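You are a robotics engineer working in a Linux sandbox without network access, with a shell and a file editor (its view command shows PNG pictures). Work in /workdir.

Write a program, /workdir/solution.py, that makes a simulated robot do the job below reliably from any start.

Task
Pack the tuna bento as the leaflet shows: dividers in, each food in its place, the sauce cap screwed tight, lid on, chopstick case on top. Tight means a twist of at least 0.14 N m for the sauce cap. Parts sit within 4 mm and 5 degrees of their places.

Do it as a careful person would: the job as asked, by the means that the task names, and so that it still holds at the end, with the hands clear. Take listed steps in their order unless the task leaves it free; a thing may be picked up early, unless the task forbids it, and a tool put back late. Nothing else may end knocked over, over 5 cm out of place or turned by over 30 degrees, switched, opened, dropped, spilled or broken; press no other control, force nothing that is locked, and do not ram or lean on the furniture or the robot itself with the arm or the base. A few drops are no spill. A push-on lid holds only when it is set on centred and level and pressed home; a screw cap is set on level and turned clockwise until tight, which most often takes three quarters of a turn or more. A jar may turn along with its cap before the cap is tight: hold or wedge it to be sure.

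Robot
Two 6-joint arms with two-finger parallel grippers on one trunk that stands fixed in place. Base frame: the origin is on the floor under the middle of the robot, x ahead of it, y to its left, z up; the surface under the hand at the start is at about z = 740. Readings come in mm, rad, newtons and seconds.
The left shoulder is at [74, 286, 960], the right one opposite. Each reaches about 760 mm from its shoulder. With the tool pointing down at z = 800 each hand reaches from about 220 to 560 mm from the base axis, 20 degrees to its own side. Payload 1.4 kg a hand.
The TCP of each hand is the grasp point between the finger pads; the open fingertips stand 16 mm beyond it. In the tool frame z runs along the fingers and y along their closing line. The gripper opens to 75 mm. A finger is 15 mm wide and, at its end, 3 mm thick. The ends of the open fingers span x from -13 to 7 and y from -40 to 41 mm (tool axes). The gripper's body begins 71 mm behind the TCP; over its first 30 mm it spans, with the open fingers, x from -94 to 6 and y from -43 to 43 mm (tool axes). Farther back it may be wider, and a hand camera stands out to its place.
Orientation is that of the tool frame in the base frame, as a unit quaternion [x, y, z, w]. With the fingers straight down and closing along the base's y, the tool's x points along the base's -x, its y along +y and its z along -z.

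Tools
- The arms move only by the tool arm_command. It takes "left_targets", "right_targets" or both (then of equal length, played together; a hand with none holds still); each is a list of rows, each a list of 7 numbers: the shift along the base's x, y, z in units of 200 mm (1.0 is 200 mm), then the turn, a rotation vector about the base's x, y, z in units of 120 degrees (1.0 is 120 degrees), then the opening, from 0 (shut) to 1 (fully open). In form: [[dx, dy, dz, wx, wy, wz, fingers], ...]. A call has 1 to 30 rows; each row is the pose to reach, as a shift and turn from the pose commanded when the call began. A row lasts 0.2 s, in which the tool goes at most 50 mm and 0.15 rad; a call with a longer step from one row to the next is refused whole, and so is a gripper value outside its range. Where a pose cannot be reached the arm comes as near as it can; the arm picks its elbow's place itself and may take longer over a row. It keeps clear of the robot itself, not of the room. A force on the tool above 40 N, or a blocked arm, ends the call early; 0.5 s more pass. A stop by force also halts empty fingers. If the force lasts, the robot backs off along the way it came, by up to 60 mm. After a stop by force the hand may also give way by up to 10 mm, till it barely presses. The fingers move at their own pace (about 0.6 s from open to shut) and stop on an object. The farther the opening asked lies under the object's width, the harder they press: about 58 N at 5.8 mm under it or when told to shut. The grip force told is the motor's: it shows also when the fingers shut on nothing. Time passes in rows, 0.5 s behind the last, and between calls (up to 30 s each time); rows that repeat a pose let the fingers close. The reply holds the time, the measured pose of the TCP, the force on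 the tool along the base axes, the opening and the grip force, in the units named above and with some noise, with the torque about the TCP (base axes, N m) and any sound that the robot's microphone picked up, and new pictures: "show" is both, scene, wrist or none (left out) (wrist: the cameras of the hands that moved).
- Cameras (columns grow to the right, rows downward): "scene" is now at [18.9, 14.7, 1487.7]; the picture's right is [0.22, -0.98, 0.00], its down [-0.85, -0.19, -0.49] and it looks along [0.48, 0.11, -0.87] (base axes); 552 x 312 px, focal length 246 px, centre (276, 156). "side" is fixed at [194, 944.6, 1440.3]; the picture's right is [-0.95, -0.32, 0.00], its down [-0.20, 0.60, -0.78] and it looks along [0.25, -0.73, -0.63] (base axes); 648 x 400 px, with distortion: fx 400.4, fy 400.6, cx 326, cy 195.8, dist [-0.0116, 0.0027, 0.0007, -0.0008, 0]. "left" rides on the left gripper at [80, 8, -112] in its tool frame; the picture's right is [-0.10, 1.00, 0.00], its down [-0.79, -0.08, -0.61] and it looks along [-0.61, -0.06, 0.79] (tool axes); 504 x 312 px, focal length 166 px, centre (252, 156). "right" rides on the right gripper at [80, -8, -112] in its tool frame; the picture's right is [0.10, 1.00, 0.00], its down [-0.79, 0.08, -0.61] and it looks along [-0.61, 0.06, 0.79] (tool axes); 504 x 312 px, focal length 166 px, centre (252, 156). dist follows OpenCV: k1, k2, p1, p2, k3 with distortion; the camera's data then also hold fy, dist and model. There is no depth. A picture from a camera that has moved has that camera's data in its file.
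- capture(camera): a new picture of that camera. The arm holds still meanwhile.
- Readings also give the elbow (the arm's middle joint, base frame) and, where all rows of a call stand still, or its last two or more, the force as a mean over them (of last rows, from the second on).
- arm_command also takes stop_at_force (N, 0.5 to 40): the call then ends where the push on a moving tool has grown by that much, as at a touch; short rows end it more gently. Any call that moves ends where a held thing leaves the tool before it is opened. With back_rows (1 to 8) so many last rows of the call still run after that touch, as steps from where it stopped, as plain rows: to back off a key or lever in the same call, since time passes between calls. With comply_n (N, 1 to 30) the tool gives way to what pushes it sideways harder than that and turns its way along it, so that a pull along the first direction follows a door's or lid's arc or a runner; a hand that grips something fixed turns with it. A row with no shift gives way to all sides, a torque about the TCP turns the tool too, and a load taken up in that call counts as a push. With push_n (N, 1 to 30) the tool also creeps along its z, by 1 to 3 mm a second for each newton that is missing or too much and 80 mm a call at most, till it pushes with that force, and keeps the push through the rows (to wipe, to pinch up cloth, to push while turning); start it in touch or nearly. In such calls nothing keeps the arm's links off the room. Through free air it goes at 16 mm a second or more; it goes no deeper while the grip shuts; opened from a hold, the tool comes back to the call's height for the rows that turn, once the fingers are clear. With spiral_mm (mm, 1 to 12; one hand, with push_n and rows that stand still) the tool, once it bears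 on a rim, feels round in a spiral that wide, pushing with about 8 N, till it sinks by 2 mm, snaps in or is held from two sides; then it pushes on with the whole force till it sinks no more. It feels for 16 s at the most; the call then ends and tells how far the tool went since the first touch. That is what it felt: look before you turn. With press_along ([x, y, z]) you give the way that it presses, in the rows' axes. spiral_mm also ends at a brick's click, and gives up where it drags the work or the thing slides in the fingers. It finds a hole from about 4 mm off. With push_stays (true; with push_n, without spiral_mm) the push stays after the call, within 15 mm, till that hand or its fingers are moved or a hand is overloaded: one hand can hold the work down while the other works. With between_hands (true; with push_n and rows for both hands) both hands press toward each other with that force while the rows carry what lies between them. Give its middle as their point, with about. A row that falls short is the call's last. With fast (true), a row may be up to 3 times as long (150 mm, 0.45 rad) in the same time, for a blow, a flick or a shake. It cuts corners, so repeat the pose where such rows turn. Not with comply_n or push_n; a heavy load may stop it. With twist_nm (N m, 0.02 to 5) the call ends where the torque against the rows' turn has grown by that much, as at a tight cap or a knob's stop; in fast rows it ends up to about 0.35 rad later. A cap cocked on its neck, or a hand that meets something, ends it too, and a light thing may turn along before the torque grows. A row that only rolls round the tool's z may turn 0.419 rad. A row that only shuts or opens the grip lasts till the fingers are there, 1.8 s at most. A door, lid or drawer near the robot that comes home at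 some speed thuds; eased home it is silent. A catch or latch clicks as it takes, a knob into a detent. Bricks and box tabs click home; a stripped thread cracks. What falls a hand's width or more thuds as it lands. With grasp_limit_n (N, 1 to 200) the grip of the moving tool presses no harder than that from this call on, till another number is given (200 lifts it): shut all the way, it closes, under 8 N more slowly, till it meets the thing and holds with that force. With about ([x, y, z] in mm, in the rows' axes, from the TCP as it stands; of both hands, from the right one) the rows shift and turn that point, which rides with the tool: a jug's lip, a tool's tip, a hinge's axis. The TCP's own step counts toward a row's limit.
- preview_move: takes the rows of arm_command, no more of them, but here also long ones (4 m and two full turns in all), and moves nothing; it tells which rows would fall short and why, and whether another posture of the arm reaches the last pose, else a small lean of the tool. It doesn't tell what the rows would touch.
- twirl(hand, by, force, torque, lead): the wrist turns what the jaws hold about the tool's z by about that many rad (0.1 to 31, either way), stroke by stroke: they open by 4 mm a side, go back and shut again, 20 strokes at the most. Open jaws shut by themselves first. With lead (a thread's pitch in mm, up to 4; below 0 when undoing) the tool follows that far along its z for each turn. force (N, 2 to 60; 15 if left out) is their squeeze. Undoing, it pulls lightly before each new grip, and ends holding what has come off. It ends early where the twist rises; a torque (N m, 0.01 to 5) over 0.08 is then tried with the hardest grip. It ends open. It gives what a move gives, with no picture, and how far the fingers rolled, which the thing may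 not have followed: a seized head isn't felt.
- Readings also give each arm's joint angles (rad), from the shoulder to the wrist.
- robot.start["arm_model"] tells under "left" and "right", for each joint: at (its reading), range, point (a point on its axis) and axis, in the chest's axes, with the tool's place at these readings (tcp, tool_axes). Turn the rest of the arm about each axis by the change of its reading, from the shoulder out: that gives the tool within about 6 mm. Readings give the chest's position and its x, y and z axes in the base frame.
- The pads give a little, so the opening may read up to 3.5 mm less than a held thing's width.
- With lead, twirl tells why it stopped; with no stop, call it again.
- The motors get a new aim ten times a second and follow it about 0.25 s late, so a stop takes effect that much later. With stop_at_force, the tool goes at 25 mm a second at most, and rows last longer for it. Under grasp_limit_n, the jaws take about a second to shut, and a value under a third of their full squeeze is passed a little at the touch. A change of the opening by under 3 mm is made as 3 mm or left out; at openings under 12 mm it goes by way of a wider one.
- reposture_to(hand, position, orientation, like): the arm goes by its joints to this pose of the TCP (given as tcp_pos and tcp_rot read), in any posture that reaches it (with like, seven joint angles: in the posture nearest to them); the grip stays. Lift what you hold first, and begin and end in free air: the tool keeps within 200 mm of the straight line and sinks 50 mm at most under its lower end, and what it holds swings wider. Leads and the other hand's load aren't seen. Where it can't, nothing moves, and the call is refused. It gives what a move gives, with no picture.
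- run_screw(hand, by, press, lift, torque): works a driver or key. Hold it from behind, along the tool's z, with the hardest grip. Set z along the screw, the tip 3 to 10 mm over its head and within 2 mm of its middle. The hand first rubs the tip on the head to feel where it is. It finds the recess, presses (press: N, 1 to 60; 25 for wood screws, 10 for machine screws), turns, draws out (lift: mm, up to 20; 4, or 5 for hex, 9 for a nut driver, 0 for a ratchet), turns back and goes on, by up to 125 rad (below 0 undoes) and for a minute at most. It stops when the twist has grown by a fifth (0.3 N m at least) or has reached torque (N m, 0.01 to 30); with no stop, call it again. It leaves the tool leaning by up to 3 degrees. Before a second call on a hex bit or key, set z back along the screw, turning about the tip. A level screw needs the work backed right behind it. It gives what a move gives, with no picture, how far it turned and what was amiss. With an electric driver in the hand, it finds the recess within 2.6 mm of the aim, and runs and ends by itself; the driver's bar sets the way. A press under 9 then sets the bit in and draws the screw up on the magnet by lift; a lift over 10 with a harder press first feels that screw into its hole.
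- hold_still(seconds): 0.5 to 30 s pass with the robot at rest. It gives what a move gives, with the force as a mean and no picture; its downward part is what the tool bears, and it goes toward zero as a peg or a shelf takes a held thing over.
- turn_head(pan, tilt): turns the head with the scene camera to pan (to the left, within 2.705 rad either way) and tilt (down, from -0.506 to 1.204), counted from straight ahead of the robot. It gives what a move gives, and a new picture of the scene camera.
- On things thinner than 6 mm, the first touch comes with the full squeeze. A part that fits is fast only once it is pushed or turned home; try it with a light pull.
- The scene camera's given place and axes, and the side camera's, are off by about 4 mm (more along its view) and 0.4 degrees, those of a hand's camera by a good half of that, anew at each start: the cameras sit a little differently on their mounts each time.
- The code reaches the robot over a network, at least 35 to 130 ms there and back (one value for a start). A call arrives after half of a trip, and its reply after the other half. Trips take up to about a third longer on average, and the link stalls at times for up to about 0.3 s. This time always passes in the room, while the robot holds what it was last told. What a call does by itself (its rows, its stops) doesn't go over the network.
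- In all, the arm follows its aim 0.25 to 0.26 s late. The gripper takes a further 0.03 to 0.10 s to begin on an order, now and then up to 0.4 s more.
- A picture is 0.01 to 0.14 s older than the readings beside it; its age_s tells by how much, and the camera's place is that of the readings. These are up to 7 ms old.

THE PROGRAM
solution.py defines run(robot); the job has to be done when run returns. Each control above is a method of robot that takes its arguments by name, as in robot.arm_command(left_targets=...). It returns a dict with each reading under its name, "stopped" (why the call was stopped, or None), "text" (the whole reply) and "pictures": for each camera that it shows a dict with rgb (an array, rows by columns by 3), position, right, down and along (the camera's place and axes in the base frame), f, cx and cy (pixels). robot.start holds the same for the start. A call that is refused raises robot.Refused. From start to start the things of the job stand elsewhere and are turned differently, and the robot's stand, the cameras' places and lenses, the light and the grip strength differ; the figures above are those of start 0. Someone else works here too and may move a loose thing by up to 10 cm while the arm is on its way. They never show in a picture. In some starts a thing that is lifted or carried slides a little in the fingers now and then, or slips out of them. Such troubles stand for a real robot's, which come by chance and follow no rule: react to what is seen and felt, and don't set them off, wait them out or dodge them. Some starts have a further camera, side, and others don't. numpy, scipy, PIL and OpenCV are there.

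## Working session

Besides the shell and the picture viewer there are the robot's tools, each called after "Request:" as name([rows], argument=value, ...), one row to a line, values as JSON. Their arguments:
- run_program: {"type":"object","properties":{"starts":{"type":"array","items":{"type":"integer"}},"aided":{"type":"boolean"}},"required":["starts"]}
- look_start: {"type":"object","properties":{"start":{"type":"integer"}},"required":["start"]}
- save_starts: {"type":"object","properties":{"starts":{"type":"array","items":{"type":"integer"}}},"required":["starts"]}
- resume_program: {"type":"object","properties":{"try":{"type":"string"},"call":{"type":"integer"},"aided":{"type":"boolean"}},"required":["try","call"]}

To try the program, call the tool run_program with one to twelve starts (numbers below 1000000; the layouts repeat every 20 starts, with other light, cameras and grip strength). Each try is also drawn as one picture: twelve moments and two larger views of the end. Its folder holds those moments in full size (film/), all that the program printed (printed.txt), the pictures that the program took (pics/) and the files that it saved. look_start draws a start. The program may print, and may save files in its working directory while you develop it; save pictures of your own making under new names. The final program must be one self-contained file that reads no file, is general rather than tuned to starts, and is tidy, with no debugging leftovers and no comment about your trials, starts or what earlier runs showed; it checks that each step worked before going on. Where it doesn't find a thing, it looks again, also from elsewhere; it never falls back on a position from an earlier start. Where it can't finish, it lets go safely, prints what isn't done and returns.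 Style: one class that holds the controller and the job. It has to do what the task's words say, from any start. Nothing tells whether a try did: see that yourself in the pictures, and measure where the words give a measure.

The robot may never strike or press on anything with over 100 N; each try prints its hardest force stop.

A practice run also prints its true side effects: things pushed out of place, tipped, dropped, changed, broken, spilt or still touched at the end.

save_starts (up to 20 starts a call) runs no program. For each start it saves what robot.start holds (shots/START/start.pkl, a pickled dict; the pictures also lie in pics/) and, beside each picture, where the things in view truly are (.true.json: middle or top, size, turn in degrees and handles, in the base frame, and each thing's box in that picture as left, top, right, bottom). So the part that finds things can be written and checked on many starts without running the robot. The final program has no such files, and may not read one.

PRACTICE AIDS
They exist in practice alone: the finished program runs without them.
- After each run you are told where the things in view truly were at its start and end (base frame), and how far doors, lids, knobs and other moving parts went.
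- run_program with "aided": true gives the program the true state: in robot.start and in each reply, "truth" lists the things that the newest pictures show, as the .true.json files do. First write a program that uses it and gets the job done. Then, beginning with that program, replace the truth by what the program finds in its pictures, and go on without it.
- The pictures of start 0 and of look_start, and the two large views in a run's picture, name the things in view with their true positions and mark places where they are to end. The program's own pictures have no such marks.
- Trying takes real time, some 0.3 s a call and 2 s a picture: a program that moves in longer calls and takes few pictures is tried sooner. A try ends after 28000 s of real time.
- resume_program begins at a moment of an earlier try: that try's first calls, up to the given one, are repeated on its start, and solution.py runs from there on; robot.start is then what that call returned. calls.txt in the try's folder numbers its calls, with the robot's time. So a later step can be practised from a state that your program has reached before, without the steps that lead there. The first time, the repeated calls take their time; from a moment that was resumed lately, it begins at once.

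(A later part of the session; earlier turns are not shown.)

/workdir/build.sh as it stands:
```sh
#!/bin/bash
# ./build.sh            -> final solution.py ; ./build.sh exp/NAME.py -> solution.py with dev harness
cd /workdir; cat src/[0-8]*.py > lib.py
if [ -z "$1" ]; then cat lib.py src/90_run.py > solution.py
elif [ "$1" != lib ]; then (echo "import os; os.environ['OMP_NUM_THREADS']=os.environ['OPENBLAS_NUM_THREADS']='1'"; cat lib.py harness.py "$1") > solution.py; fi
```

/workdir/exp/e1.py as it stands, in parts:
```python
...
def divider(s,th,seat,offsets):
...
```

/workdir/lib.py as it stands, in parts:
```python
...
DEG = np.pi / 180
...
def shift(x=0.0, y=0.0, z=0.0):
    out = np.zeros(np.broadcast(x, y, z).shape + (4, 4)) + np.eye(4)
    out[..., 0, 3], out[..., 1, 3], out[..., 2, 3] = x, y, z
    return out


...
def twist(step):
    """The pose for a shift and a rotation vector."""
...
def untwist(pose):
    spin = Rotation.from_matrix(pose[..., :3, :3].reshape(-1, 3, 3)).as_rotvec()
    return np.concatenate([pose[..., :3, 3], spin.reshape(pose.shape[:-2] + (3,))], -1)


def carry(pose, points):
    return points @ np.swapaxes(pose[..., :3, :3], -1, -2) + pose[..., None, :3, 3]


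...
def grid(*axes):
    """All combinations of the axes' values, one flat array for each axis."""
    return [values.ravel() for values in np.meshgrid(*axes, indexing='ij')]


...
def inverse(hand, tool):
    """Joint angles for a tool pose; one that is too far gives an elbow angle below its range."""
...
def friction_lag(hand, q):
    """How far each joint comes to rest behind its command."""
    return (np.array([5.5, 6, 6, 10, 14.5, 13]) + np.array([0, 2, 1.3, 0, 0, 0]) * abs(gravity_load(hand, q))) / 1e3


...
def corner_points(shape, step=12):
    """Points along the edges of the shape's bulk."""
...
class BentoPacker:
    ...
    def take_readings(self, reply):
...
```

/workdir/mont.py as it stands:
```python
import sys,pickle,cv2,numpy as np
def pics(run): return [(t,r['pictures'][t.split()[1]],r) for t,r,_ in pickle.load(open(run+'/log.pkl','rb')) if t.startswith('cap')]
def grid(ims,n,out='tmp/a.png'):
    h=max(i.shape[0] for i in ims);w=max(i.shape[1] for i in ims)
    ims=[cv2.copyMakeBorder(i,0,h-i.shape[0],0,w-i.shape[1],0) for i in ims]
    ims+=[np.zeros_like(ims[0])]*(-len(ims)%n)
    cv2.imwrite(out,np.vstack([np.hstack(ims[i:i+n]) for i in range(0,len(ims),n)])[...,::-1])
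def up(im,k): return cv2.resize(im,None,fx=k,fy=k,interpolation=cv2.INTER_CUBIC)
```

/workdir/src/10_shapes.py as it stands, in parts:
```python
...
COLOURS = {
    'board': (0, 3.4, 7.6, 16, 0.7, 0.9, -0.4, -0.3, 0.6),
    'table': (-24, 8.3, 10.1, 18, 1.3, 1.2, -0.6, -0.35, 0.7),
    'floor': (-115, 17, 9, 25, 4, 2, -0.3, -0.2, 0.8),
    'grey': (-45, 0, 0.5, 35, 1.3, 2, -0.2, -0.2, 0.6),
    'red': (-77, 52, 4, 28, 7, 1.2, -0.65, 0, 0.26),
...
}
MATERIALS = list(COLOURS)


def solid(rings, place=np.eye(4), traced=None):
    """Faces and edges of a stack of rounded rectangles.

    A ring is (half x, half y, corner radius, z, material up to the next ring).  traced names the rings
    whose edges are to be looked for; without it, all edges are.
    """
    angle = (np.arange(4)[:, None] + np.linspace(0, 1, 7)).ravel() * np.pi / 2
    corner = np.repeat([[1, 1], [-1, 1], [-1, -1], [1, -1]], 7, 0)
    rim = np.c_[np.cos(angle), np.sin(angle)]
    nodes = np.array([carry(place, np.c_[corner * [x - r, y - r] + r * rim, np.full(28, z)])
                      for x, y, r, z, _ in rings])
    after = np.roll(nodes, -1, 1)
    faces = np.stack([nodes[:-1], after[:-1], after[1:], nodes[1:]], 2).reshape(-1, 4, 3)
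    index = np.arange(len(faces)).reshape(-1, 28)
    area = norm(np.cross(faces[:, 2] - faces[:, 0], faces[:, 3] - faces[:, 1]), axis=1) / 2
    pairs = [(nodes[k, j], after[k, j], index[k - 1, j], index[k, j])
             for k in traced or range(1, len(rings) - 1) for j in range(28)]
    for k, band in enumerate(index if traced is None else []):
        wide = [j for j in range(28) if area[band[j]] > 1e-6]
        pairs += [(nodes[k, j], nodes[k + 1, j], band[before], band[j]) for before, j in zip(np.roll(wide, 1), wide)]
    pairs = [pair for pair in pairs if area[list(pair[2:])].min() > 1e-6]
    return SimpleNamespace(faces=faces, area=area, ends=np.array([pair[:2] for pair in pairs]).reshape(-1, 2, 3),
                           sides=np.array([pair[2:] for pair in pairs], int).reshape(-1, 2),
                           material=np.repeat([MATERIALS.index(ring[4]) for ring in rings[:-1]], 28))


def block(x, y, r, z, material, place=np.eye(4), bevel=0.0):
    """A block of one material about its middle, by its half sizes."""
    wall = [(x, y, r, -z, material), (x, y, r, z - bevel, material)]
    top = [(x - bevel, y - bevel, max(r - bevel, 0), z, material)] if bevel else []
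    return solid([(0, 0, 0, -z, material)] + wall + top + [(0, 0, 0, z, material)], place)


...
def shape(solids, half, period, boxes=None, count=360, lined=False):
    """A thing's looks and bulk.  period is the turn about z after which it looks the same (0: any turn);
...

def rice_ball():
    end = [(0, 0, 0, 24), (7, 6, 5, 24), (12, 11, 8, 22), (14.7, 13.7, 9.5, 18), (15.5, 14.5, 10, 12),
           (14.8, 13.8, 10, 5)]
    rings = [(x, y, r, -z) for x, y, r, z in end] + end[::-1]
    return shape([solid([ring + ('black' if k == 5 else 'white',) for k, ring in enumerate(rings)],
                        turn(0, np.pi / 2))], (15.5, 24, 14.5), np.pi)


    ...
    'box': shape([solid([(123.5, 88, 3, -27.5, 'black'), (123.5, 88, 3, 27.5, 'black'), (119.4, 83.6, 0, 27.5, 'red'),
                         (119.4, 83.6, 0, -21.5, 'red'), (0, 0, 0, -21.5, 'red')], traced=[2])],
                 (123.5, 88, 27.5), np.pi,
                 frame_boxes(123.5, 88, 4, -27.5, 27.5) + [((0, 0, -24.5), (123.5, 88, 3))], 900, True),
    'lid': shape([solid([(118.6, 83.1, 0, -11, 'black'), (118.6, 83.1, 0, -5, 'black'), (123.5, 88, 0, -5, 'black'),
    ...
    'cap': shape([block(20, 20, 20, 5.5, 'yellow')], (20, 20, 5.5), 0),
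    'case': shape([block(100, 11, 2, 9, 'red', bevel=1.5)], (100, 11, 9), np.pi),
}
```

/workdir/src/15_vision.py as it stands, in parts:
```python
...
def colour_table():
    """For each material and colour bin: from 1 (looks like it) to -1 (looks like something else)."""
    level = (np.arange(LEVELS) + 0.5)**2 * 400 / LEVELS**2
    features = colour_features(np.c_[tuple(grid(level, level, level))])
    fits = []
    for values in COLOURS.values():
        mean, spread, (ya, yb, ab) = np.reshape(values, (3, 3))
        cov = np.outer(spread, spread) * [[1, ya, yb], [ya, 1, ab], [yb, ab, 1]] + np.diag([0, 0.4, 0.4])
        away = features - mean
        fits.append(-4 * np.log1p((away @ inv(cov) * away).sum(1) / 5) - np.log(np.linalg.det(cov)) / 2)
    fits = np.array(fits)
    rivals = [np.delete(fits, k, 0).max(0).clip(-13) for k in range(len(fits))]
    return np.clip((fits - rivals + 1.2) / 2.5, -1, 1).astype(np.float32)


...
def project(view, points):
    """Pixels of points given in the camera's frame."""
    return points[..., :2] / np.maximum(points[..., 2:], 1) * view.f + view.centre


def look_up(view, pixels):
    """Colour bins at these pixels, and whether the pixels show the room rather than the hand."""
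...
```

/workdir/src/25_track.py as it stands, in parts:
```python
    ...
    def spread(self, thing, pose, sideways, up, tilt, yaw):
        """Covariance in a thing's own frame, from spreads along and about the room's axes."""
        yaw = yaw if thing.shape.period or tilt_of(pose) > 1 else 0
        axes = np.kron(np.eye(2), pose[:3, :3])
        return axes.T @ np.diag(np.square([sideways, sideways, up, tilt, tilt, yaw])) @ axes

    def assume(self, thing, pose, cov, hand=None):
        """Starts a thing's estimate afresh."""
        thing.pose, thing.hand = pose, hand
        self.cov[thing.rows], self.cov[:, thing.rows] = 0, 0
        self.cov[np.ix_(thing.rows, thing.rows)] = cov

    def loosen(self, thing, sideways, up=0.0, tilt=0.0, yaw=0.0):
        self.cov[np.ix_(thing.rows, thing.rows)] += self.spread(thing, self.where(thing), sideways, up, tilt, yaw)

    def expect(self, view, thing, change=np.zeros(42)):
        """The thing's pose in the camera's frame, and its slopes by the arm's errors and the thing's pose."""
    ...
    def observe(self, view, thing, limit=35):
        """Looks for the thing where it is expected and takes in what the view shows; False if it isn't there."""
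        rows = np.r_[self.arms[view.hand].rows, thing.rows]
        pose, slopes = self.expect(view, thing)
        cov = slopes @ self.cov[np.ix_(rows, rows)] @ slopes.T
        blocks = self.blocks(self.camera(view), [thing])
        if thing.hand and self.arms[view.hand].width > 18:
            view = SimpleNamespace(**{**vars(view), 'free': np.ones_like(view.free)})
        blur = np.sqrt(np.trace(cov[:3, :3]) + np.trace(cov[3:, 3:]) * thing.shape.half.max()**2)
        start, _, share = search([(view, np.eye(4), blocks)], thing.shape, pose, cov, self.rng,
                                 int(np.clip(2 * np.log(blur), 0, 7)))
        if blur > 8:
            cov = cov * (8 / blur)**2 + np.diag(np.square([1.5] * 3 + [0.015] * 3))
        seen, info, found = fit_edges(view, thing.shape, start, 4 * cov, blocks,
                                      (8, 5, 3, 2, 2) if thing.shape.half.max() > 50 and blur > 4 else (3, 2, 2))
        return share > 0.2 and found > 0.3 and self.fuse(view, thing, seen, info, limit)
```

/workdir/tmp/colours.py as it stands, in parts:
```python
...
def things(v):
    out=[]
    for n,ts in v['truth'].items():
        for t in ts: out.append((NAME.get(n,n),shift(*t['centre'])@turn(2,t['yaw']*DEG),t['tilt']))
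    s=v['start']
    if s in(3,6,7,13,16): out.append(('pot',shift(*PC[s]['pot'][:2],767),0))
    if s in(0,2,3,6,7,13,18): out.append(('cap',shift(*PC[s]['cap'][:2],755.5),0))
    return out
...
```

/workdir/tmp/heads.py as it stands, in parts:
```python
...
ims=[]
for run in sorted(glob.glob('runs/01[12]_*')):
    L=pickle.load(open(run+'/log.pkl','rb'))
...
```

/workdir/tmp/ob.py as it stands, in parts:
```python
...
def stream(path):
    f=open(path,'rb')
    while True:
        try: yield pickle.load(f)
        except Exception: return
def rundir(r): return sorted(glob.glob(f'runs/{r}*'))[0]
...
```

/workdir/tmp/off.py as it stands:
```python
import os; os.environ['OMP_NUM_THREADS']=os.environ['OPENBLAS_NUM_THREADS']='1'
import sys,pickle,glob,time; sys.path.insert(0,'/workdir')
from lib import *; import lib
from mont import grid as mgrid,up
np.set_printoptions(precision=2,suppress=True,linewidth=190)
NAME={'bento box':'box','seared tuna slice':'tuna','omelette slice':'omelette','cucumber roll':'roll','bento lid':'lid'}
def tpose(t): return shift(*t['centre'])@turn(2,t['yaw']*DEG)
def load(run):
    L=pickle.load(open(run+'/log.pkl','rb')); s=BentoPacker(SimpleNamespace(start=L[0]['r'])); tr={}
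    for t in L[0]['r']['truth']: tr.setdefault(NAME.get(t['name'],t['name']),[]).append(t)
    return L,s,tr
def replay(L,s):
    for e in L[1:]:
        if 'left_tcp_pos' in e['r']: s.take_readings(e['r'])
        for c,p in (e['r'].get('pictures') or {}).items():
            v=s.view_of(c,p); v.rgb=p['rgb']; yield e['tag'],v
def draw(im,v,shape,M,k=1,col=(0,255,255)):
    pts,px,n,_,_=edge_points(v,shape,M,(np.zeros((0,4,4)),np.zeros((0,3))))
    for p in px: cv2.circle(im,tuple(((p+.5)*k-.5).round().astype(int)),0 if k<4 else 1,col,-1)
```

View /workdir/tmp/a.png

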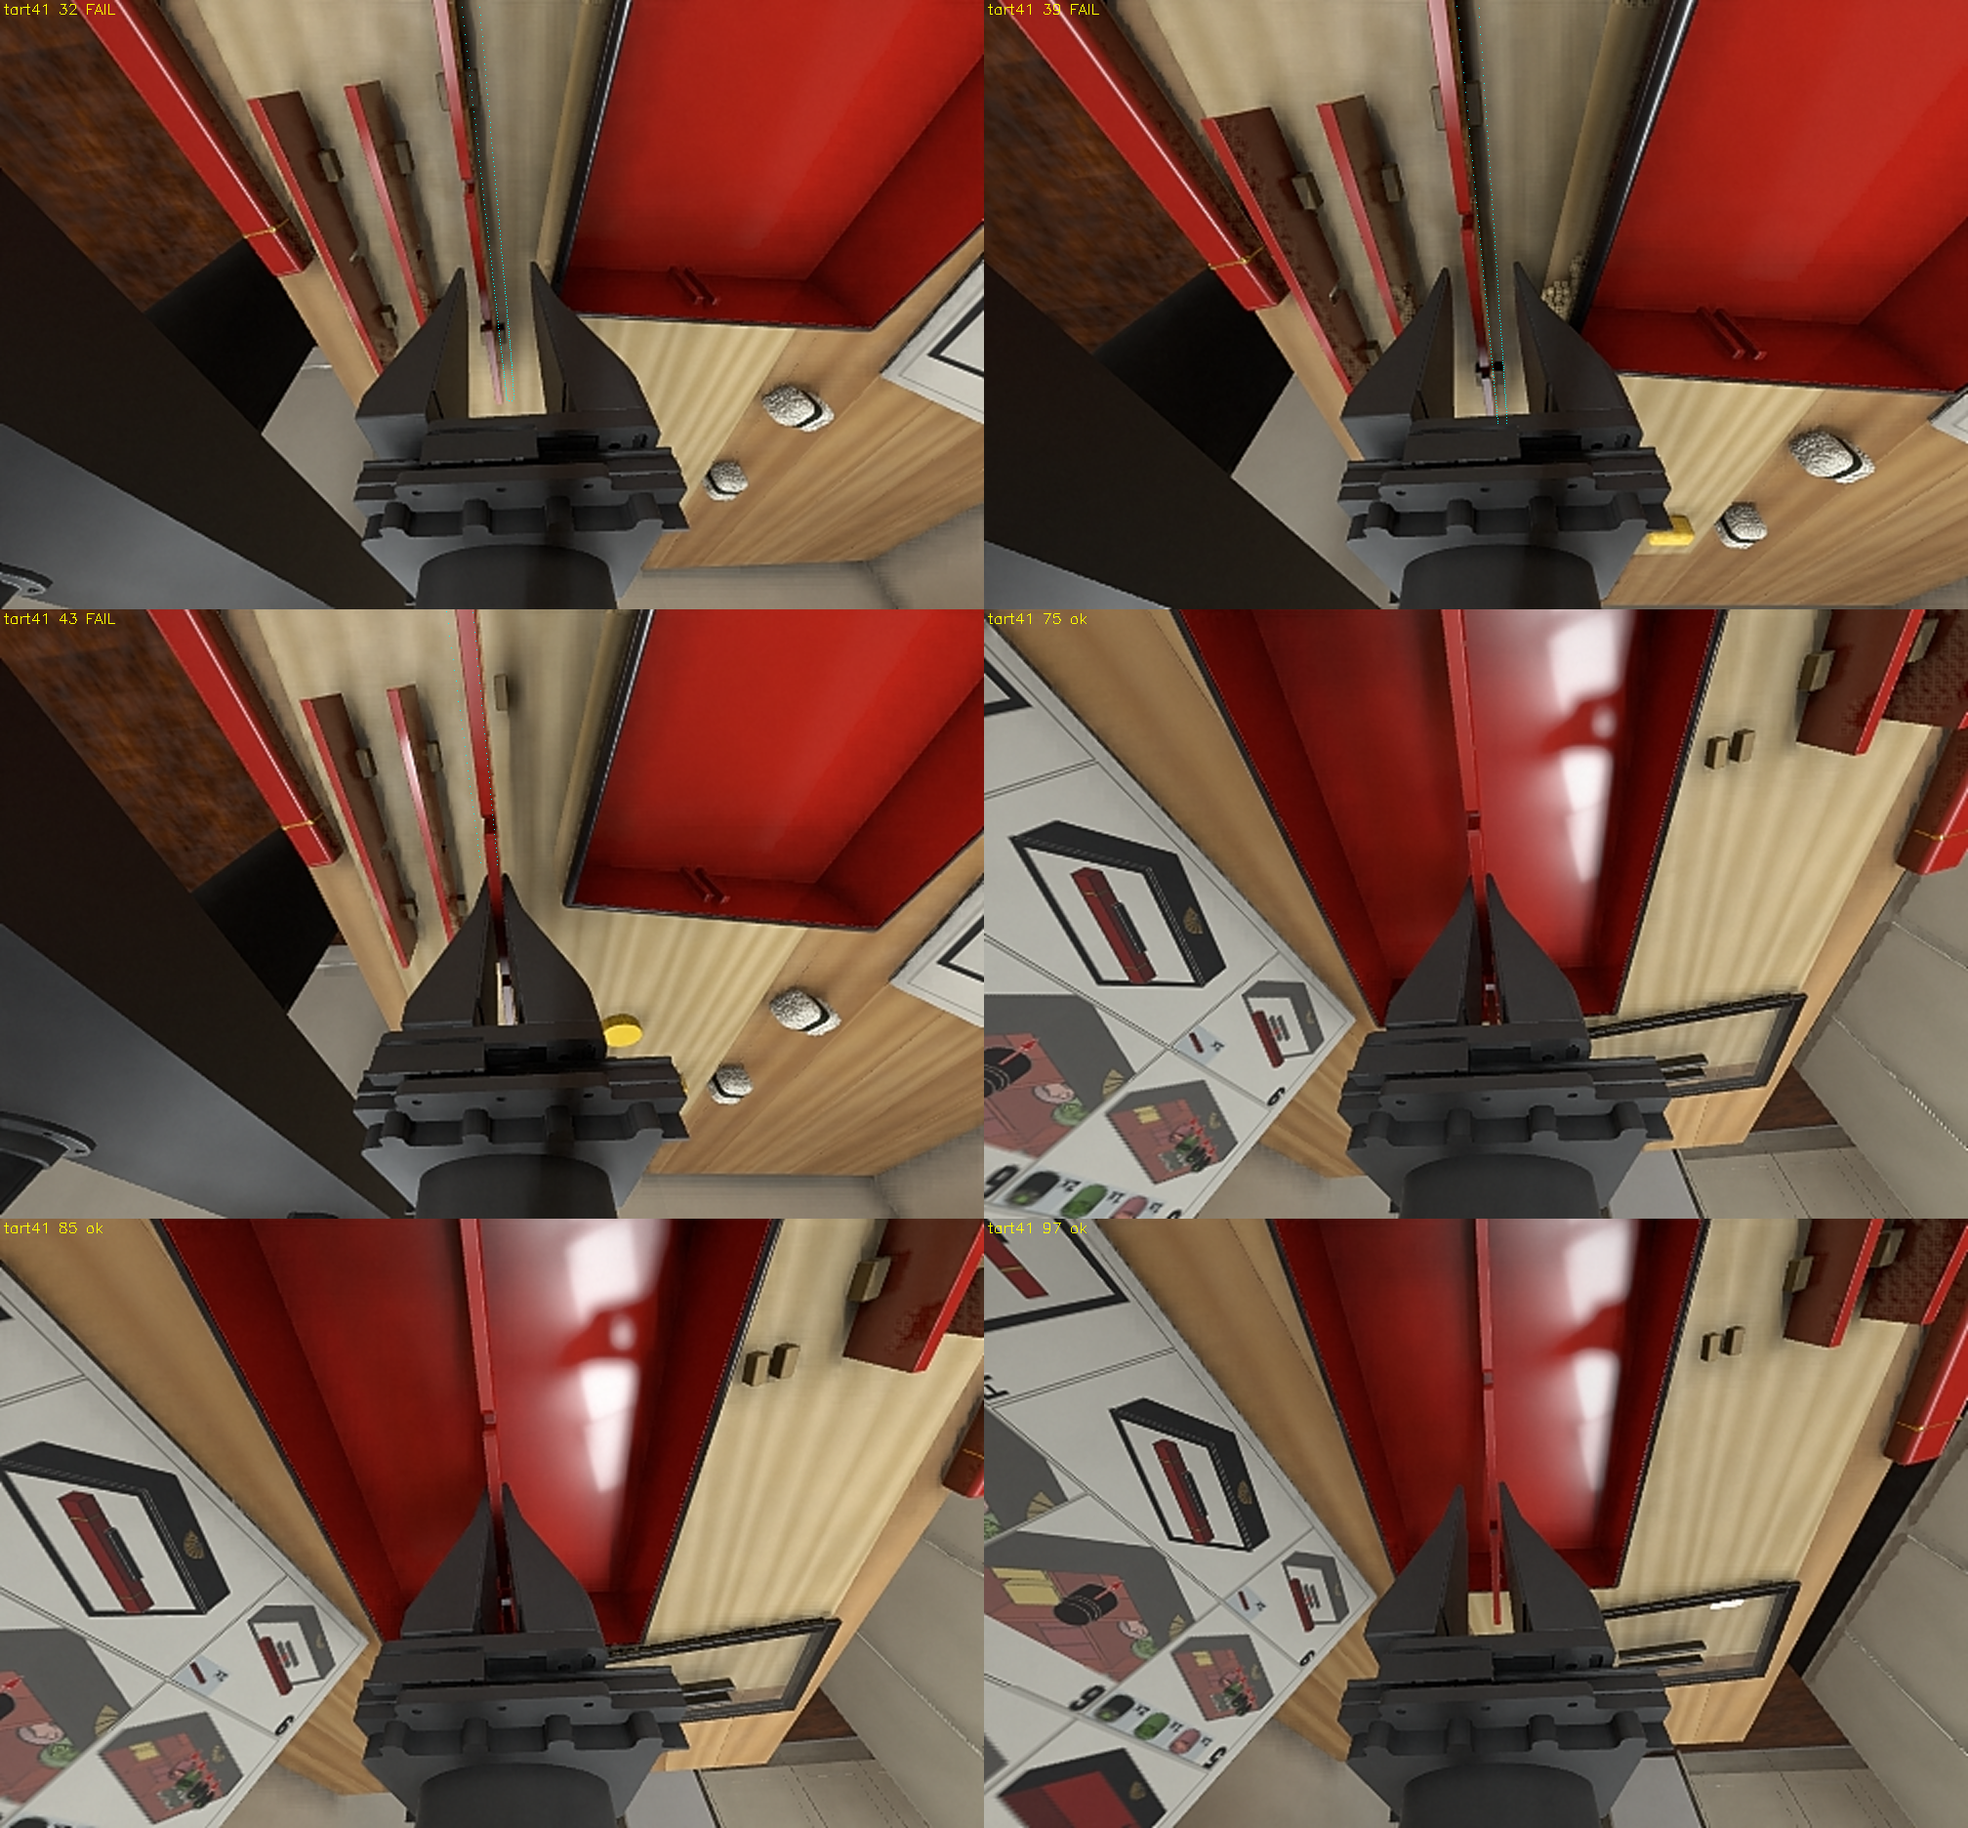

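```bash
cd /workdir; cat > tmp/st.py <<'E'
from ob import *
np.set_printoptions(precision=1,suppress=True,linewidth=190)
def trace(run,hand='left'):
    s=None; cmd=None; out=[]
    for n,name,kw,r in stream(run+'/calls.pkl'):
        if 'left_tcp_pos' not in r: continue
        if s is None: s=BentoPacker(SimpleNamespace(start=r))
        s.take_readings(r)
        if name=='reposture_to' and kw['hand']==hand:
            cmd=shift(*kw['position']); cmd[:3,:3]=Rotation.from_quat(kw['orientation']).as_matrix()
        rows=kw.get(hand+'_targets')
        if rows is not None and cmd is not None:
            w=np.array(rows[-1]); T=twist(np.r_[0,0,0,w[3:6]*120*DEG])@cmd; T[:3,3]=cmd[:3,3]+w[:3]*200; cmd=T
        if cmd is not None: out.append((n,name,len(rows or []),inverse(hand,cmd),s.arms[hand].q.copy(),r))
    return out
if __name__=='__main__':
    T=trace(rundir('014_start21'))
    for a,b in zip(T,T[1:]):
        if 48<=b[0]<=86: print(b[0],b[2],'dcmd',(b[3]-a[3])*1e3,'dq',(b[4]-a[4])*1e3,'lag',(b[3]-b[4])*1e3)
E
python tmp/st.py
```

```text
48 30 dcmd [ 315.3  181.8 -355.1  212.4   47.1 1441.9] dq [ 314.1  144.3 -363.3  214.    26.  1404.9] lag [  6.7  14.8 -11.6   9.6  13.8  24.8]
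49 26 dcmd [ 217.4  166.2 -141.1  -22.5    6.7 1012.7] dq [ 222.1  162.  -166.5   -0.5   17.  1027.9] lag [  1.9  19.   13.8 -12.4   3.5   9.7]
50 3 dcmd [ -0.    2.7  14.2 -23.6 -23.7   0. ] dq [  0.5   1.4  15.8 -21.2  -5.   -0.5] lag [  1.4  20.3  12.2 -14.8 -15.2  10.2]
51 3 dcmd [ -6.6 -43.1 -24.2  -3.4  -3.9  -0. ] dq [-4.9 -3.5 -2.1 -8.3 -3.   0.9] lag [ -0.3 -19.3  -9.8  -9.8 -16.1   9.3]
52 3 dcmd [ 9.4 44.4 20.8 24.3  0.   0. ] dq [ 5.9  1.7 17.6 -2.4 -2.   0.1] lag [  3.1  23.4  -6.7  16.8 -14.1   9.2]
53 3 dcmd [ -9.4   4.2 -20.1  11.3  28.5   0. ] dq [-3.8  0.4 -0.3 11.9  3.  -0.2] lag [ -2.4  27.2 -26.6  16.3  11.4   9.3]
54 3 dcmd [  9.4   4.8 -20.8 -28.3  -0.    0. ] dq [  3.8   4.5 -24.1  -2.4   4.    0.2] lag [  3.2  27.6 -23.3  -9.7   7.4   9.1]
56 3 dcmd [  5.6 -55.7  43.6   0.  -20.  -24.9] dq [ 3.6 -1.7 16.7 -3.  -4.  -5.6] lag [  5.2 -26.4   3.6  -6.7  -8.6 -10.2]
57 3 dcmd [  1.8  -5.3 -20.7  19.   24.6  -0. ] dq [ 0.5 -0.5 -1.5  6.   6.   1.5] lag [  6.5 -31.1 -15.7   6.3  10.  -11.7]
58 3 dcmd [ -0.   -5.7  -7.3 -17.  -24.6   0. ] dq [ 0.6 -3.2 -7.2 -8.5 -4.  -2.6] lag [  5.9 -33.6 -15.8  -2.2 -10.6  -9.1]
59 3 dcmd [-0.  -0.  28.1 17.  24.7 22.1] dq [-0.6  0.4 -2.2  4.8  4.1  4.6] lag [  6.5 -34.   14.5   9.9  10.    8.4]
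60 3 dcmd [  0.   -4.8   8.1   5.4 -24.6 -22.1] dq [-0.1 -4.7 13.7  3.  -4.1 -3.9] lag [  6.6 -34.1   9.   12.4 -10.6  -9.8]
62 3 dcmd [-12.7  58.3 -27.1   1.1  -1.7  22.2] dq [-5.7  2.   2.5 -2.5  0.   2.7] lag [ -0.4  22.1 -20.6  16.1 -12.4   9.7]
63 3 dcmd [  9.4   0.  -11.2   2.3   0.    0. ] dq [ 4.3 -0.5 -6.   1.5 -0.  -1.3] lag [  4.6  22.6 -25.9  16.9 -12.3  10.9]
64 3 dcmd [-0.  -0.  -6.3  0.   0.   0. ] dq [  0.5   3.3 -14.9  10.5   0.    1.5] lag [  4.1  19.3 -17.3   6.3 -12.4   9.4]
65 3 dcmd [  0.  -44.3  38.3 -25.6   0.    0. ] dq [ 0.7 -0.  11.  -7.  -0.  -0.7] lag [  3.4 -25.    9.9 -12.2 -12.4  10.1]
66 3 dcmd [-9.4 -6.9  0.  -7.7  0.   0. ] dq [-5.  -1.3  0.5 -9.2 -0.   1. ] lag [ -1.  -30.5   9.4 -10.8 -12.4   9.2]
68 5 dcmd [ -3.4  72.2  22.8 -34.9  -3.1  -1.2] dq [  0.1  11.3  18.4 -25.7  -2.   -0.1] lag [ -4.4  30.3  13.8 -19.9 -13.5   8. ]
69 3 dcmd [ 10.9   4.3   1.9 -10.    0.  -21.2] dq [  8.    6.7   1.2  -3.9 -12.   -3. ] lag [ -1.5  28.   14.6 -26.1  -1.5 -10.2]
70 3 dcmd [ -9.1 -52.6   1.8  -7.1  26.6   0. ] dq [ -6.7  -4.4   3.2 -19.8  14.   -1.3] lag [ -3.9 -20.2  13.1 -13.4  11.   -8.9]
71 3 dcmd [  0.   44.5 -25.9  35.6 -24.6  22.1] dq [-0.6  2.2  0.4  4.4 -2.   4.6] lag [ -3.3  22.1 -13.1  17.7 -11.6   8.7]
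72 3 dcmd [  9.1  -0.   -5.8  12.2   0.  -22.1] dq [ 4.   3.7 -5.1  7.4 -0.  -3. ] lag [  1.8  18.4 -13.8  22.6 -11.6 -10.5]
73 3 dcmd [ -9.3 -44.5  26.4   5.8   0.    0. ] dq [-3.3 -1.9 -3.1  6.   0.   0.3] lag [ -4.2 -24.1  15.7  22.3 -11.6 -10.8]
75 3 dcmd [ -2.9  -2.3   5.4 -32.4  -1.4  -0. ] dq [ 0.5 -0.8  3.5 -5.7 -0.  -0.5] lag [ -7.6 -25.7  17.6  -4.3 -13.  -10.3]
76 3 dcmd [-3.5 -3.5  5.2 17.   0.   0. ] dq [-1.7  0.5  6.1  0.4  2.1  1.7] lag [ -9.4 -29.6  16.8  12.2 -15.1 -12. ]
77 3 dcmd [ -2.8  -5.  -28.9   5.7  -4.9  -4.1] dq [-0.  -4.  -1.2  0.3 -0.1 -4. ] lag [-12.2 -30.6 -10.9  17.6 -19.9 -12.2]
78 3 dcmd [-3.8 53.8 -3.6  6.4 -5.8  0. ] dq [-0.5  1.6  3.3 -0.9  0.   0.5] lag [-15.5  21.7 -17.8  24.9 -25.7 -12.7]
79 3 dcmd [  0.  -44.4  -7.9   8.3  -6.8   0. ] dq [ 0.  -2.8 -5.   6.8  0.  -0. ] lag [-15.5 -19.9 -20.8  26.4 -32.6 -12.7]
81 3 dcmd [ -1.1  44.2  -0.9 -37.8  -4.2   0. ] dq [ -0.7   9.5 -11.3  -3.2  -2.   -8.3] lag [-15.9  14.8 -10.4  -8.2 -34.7  -4.4]
82 3 dcmd [ 21.3 -44.4  33.1  -0.   -3.2  23.4] dq [ 6.4 -4.5  8.3 -7.9 -3.   2.6] lag [ -1.  -25.1  14.3  -0.3 -35.   16.4]
83 3 dcmd [-9.1 -4.9  6.  17.  -0.   7.4] dq [-1.9 -0.2  4.2  3.  -2.   8.9] lag [ -8.2 -29.8  16.2  13.7 -33.   14.9]
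84 3 dcmd [ -6.8  -5.7   0.    8.2  48.  -29.5] dq [-4.  -0.5  1.5  4.  12.  -1. ] lag [-10.9 -35.   14.7  17.9   3.  -13.6]
85 3 dcmd [ -0.   -6.2 -26.6   5.2 -24.7  -6.6] dq [-1.1 -0.  -4.5  5.5 -1.  -2.9] lag [ -9.8 -41.2  -7.4  17.5 -20.6 -17.3]
```

```bash
cd /workdir; cat > tmp/st2.py <<'E'
from st import *
import matplotlib; matplotlib.use('Agg'); import matplotlib.pyplot as plt
R=[]
for run in sorted(glob.glob('runs/014_*')):
    T=trace(run)
    for a,b in zip(T,T[1:]):
        if b[2]==3 and b[5]['left_mean force'][2]<4.5 and not(run[-2:]=='21' and 74<b[0]<87): R.append([b[3]-a[3],b[4]-a[4],a[3]-a[4],friction_lag('left',a[4])])
R=np.array(R)*1e3; f,ax=plt.subplots(2,3,figsize=(15,8))
for j,a in enumerate(ax.ravel()):
    dc,dq,l0,b=R[:,:,j].T; s=np.sign(dc); m=abs(dc)>.3; a.scatter((s*(l0+dc)/b)[m],(s*dq)[m],c=(s*l0/b)[m],cmap='jet',vmin=-1.3,vmax=1.3,s=14); a.set_title(f'j{j} band {b.mean():.0f}; idle sd {dq[~m].std():.1f}'); a.grid(); a.set_xlim(0,2.6); a.set_ylim(-4,22)
plt.tight_layout(); plt.savefig('tmp/a.png',dpi=80)
E
python tmp/st2.py
```

```text
Traceback (most recent call last):
  File "/workdir/tmp/st2.py", line 2, in <module>
    import matplotlib; matplotlib.use('Agg'); import matplotlib.pyplot as plt
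    ^^^^^^^^^^^^^^^^^
ModuleNotFoundError: No module named 'matplotlib'
```

View /workdir/tmp/a.png

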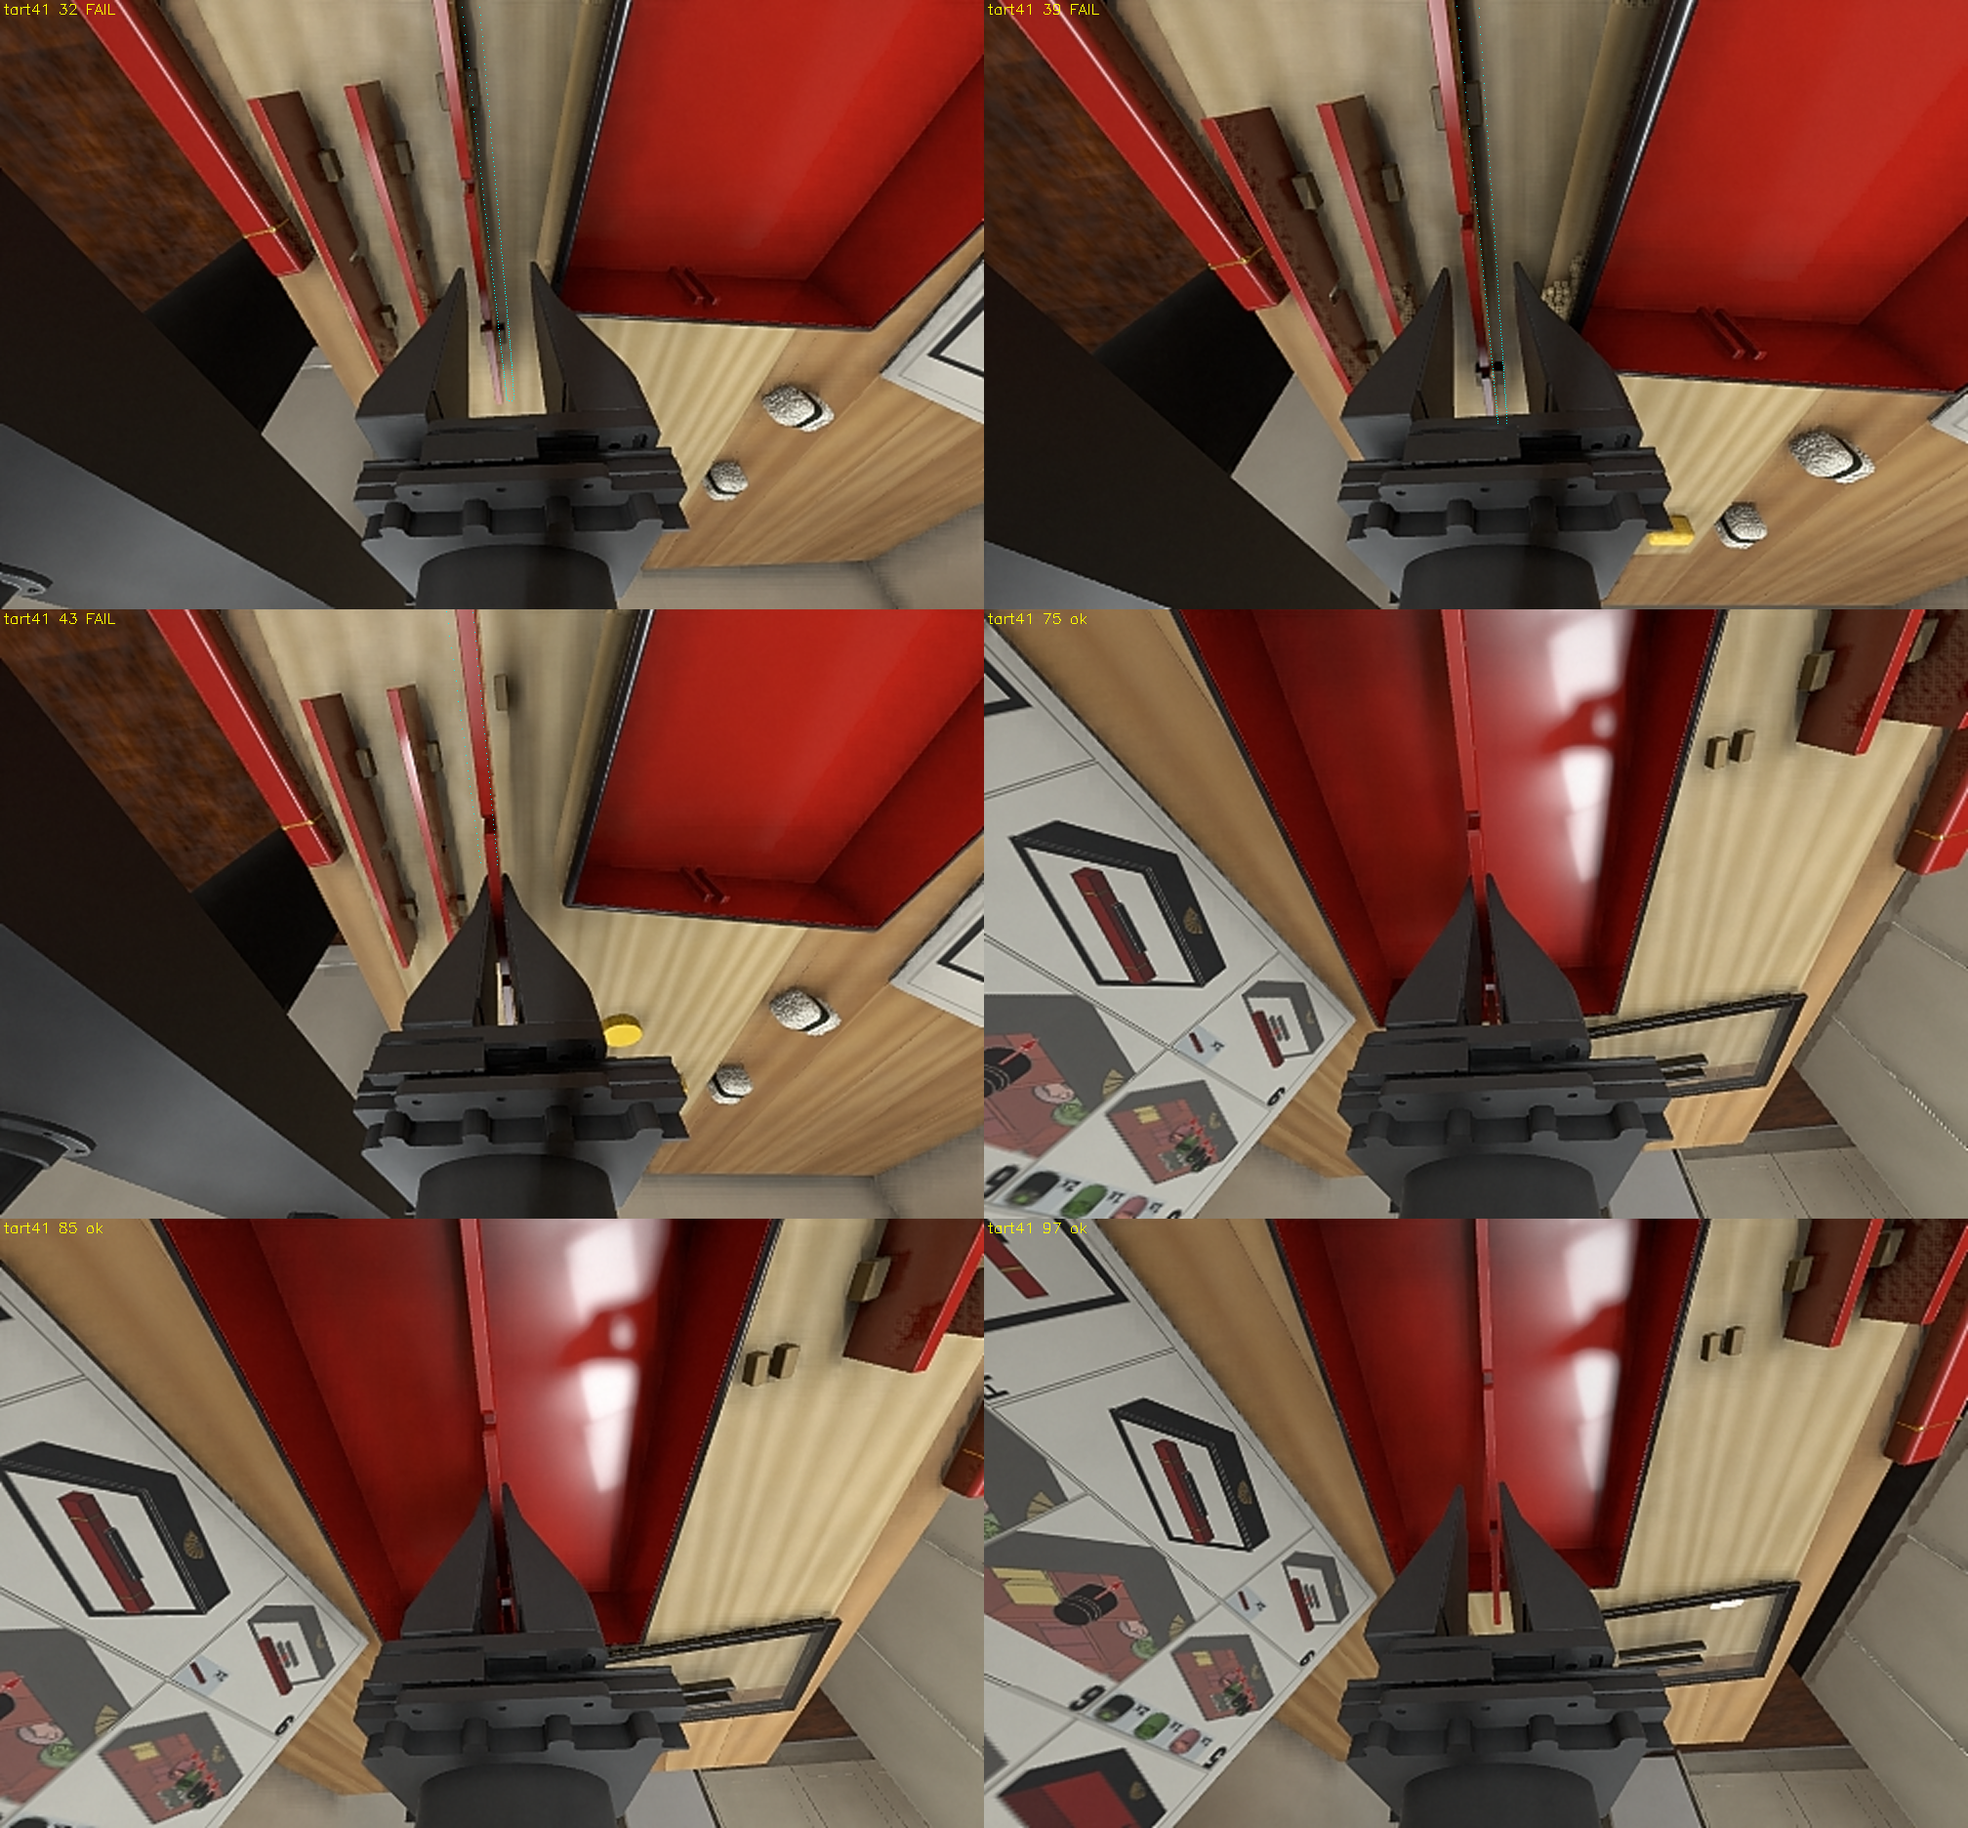

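```bash
cd /workdir; echo "
if os.path.exists('/workdir/tmp/a.png'): os.remove('/workdir/tmp/a.png')" >> tmp/off.py
cat > tmp/st2.py <<'E'
from st import *
R=[]
for run in sorted(glob.glob(sys.argv[1])):
    T=trace(run)
    for a,b in zip(T,T[1:]):
        if b[2]==3 and b[5]['left_mean force'][2]<4.5 and not(run[-11:]=='014_start21' and 74<b[0]<87): R.append([b[3]-a[3],b[4]-a[4],a[3]-a[4],friction_lag('left',a[4])])
R=np.array(R)*1e3
for j in range(6):
    dc,dq,l0,b=R[:,:,j].T; s=np.sign(dc); m=abs(dc)>.3; x=s*(l0+dc)/b; y=s*dq; rev=s*l0/b<0
    print(f'j{j} band {b.mean():.0f} idle sd {dq[~m].std():.1f}')
    for nm,k in(('rev',m&rev),('same',m&~rev)):
        E=[0,.7,.9,1.05,1.2,1.4,1.7,2.2,9]; print('  ',nm,*[f'{x[q].mean():.2f}:{y[q].mean():.1f}~{y[q].std():.1f}({q.sum()})' for q in(k&(x>=a)&(x<c) for a,c in zip(E,E[1:])) if q.sum()>1])
E
python tmp/st2.py 'runs/014_*'
```

```text
j0 band 6 idle sd 0.8
   rev 1.00:4.2~0.7(11) 1.11:4.6~1.1(16) 1.29:4.7~0.9(24) 1.51:5.1~0.9(22)
   same 1.00:1.1~0.4(4) 1.14:1.7~0.8(2) 1.26:0.6~0.1(3) 1.62:2.7~0.8(4) 1.91:2.9~2.3(5) 2.80:3.0~1.9(3)
j1 band 27 idle sd 4.5
   rev 0.87:3.0~2.3(11) 0.97:3.6~3.5(33) 1.10:3.8~1.4(8) 1.29:5.5~5.1(6) 1.57:8.3~5.8(2)
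   same 0.99:0.4~3.1(9) 1.14:3.4~3.9(17) 1.27:4.2~4.7(15) 1.51:5.7~4.6(13) 1.82:11.0~5.4(8)
j2 band 12 idle sd 4.1
   rev 1.00:-0.0~2.5(8) 1.13:2.5~2.5(13) 1.30:0.6~2.8(9) 1.54:5.1~8.2(13) 1.98:4.7~3.6(11) 2.55:10.5~9.1(4)
   same 1.16:-0.7~2.4(4) 1.31:5.4~5.4(5) 1.57:4.5~6.0(12) 1.96:9.6~8.1(14) 2.89:15.7~11.3(35)
j3 band 10 idle sd 14.8
   rev 1.03:1.7~2.1(3) 1.13:4.0~3.8(15) 1.30:4.7~3.1(12) 1.50:2.1~2.8(7) 1.95:5.1~5.2(12) 3.27:16.7~11.7(6)
   same 1.34:3.3~6.3(3) 1.54:3.3~3.5(7) 1.92:7.5~7.0(19) 3.14:16.0~11.4(31)
j4 band 14 idle sd 2.7
   rev 0.88:3.5~0.5(2) 1.00:4.0~1.2(29) 1.10:4.6~0.7(10) 1.30:4.4~1.8(5) 1.49:9.0~2.0(2)
   same 0.98:-0.0~0.0(2) 1.29:4.2~1.1(5)
j5 band 13 idle sd 1.5
   rev 1.01:2.9~1.1(8) 1.11:2.9~1.1(9) 1.29:3.2~2.1(3)
   same 0.99:2.1~1.3(3) 1.38:1.5~1.0(3) 1.54:3.7~0.6(3) 1.78:4.7~4.9(2)
```

```bash
cd /workdir; python - <<'E'
p='src/10_shapes.py'; s=open(p).read()
s=s.replace("MATERIALS = list(COLOURS)\n","""# Glossy materials mirror what is around them, and so may look like any of several others.
GLOSSY = {'lacquer': ('red', 'flesh', 'pink'), 'lacquer side': ('red', 'flesh', 'brown', 'floor', 'crust'),
          'black lacquer': ('black', 'grey')}
MATERIALS = list(COLOURS) + list(GLOSSY)
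""")
s=s.replace("def solid(rings, place=np.eye(4), traced=None):","def solid(rings, place=np.eye(4), traced=None, posts=True):")
s=s.replace("whose edges are to be looked for; without it, all edges are.","whose edges are to be looked for (all, if left out), and posts says whether those between the rings are.")
s=s.replace("enumerate(index if traced is None else [])","enumerate(index if posts else [])")
s=s.replace("(119.4, 83.6, 0, -21.5, 'red'), (0, 0, 0, -21.5, 'red')], traced=[2])]","(119.4, 83.6, 0, -17.5, 'red'), (0, 0, 0, -17.5, 'red')], traced=[2], posts=False)]")
s=s.replace("((0, 0, -24.5), (123.5, 88, 3))","((0, 0, -22.5), (123.5, 88, 5))")
a=s.index("    'lid':"); b=s.index("    'tuna':")
s=s[:a]+"""    'lid': lid(),
    'long divider': divider(117.5),
    'short divider': divider(82),
"""+s[b:]
s=s.replace("def rice_ball():","""def divider(x):
    rings = [(0, 0, 0, -17, 'red'), (x, 2.5, 0, -17, 'lacquer side'), (x, 2.5, 0, 17, 'lacquer'), (0, 0, 0, 17, 'red')]
    return shape([solid(rings, traced=[2])], (x, 2.5, 17), np.pi)


def lid():
    rings = [(118.6, 83.1, 0, -11), (118.6, 83.1, 0, -5), (123.5, 88, 0, -5), (123.5, 88, 0, -1), (113.7, 78.2, 0, -1)]
    frame = solid([ring + ('black lacquer',) for ring in rings], traced=[2, 3], posts=False)
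    rails = [((0, y, 5), (44.5, 1.8, 6)) for y in (-14.7, 14.7)]
    return shape([frame] + [block(x, y, 0, z, 'black lacquer', shift(*middle)) for middle, (x, y, z) in rails],
                 (123.5, 88, 11), np.pi, [((0, 0, -6), (123.5, 88, 5))] + rails, 900)


def rice_ball():""")
s=s.replace("block(100, 11, 2, 9, 'red', bevel=1.5)","block(100, 11, 2, 9, 'lacquer', bevel=1.5)")
open(p,'w').write(s)
p='src/15_vision.py'; s=open(p).read()
s=s.replace("    return np.clip((fits - rivals + 1.2) / 2.5, -1, 1).astype(np.float32)","""    table = np.clip((fits - rivals + 1.2) / 2.5, -1, 1).astype(np.float32)
    return np.r_[table, [table[[MATERIALS.index(name) for name in names]].max(0) for names in GLOSSY.values()]]""")
open(p,'w').write(s)
p='src/25_track.py'; s=open(p).read()
s=s.replace("        return share > 0.2 and found","        self.stats = share, found, start, seen\n        return share > 0.2 and found")
open(p,'w').write(s)
E
./build.sh lib; cat > tmp/t3.py <<'E'
from off import *
from collections import defaultdict
res=defaultdict(list); ims=[]; want=sys.argv[1].split(',') if len(sys.argv)>1 else []
for run in sorted(glob.glob('runs/01[12]_*')):
    L,s,tr=load(run); T={}
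    for kind,ts in tr.items():
        for th,t in zip([x for x in s.things if x.kind==kind],ts):
            P=tpose(t); flat=t['tilt']==0
            if t['tilt']<5: s.assume(th,P,s.spread(th,P,2,.6 if flat else 3,.005 if flat else .03,.02)); T[id(th)]=P
    for tag,v in replay(L,s):
        if v.hand is None or tag=='start': continue
        if tag=='box': s.observe(v,s.box); continue
        for th in s.things[1:]:
            if th.pose is None: continue
            M,_=s.expect(v,th); px=project(v,carry(M,corner_points(th.shape)))
            if norm(M[:3,3])>(330 if th.shape.half.max()>50 else 250) or M[2,3]<50 or look_up(v,px)[1].mean()<.8: continue
            s.loosen(th,1.5,0,0,.02); ok=s.observe(v,th); M1,_=s.expect(v,th); d=untwist(inv(M)@M1)
            res[th.kind].append([ok,*s.stats[:2],norm(d[:2]),d[2],abs(d[5])*57])
            if th.kind in want and (not ok or 'all' in want) and len(ims)<24:
                k=3 if th.shape.half.max()>50 else 6; c=120//k*(2 if k==3 else 1); im=up(v.rgb,k); draw(im,v,th.shape,M,k,(0,0,255)); draw(im,v,th.shape,s.stats[3],k); u,w=np.clip(project(v,M[:3,3]),c,[504-c,312-c]).astype(int)
                im=im[(w-c)*k:(w+c)*k,(u-c)*k:(u+c)*k].copy(); cv2.putText(im,'%s %.2f %.2f %d'%(run[-2:],*s.stats[:2],ok),(2,12),0,.45,(255,255,255)); ims.append(im)
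for k,r in res.items():
    r=np.array(r); print(f'{k:14s} n {len(r)} ok {r[:,0].mean():.2f} share',np.percentile(r[:,1],[10,50]),'found',np.percentile(r[:,2],[10,50]),'move',np.percentile(r[:,3],[50,90]),'dz',r[:,4].mean().round(2),'yaw',np.percentile(r[:,5],[50,90]))
if ims: mgrid(ims[:6] if ims[0].shape[0]>300 else ims,3 if ims[0].shape[0]>300 else 6)
E
time python tmp/t3.py "long divider,short divider,lid"
```

```text
short divider  n 48 ok 1.00 share [0.54 0.8 ] found [0.54 0.83] move [1.21 3.52] dz 0.17 yaw [0.16 0.41]
long divider   n 23 ok 0.96 share [0.73 0.8 ] found [0.6  0.82] move [1.61 3.58] dz -0.56 yaw [0.29 0.45]
lid            n 13 ok 1.00 share [0.47 0.59] found [0.79 0.91] move [2.53 7.34] dz -1.55 yaw [0.25 0.5 ]
tuna           n 104 ok 0.91 share [0.36 0.67] found [0.72 0.85] move [1.95 5.23] dz -0.56 yaw [0.17 0.49]
omelette       n 60 ok 0.97 share [0.87 0.95] found [0.76 0.88] move [1.69 4.39] dz -0.25 yaw [0.66 1.41]
roll           n 39 ok 1.00 share [0.71 0.79] found [0.78 0.89] move [1.94 3.75] dz -0.7 yaw [0.02 0.05]
ginger cup     n 28 ok 1.00 share [0.58 0.84] found [0.74 0.85] move [2.44 6.84] dz 0.11 yaw [0.03 0.11]
bean cup       n 15 ok 1.00 share [0.98 1.  ] found [0.78 0.86] move [1.16 2.55] dz 0.17 yaw [0.02 0.04]
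rice ball      n 14 ok 1.00 share [0.61 0.84] found [0.71 0.82] move [1.55 2.74] dz -0.22 yaw [0.19 0.63]
real	0m24.261s
user	0m23.927s
sys	0m0.247s
```

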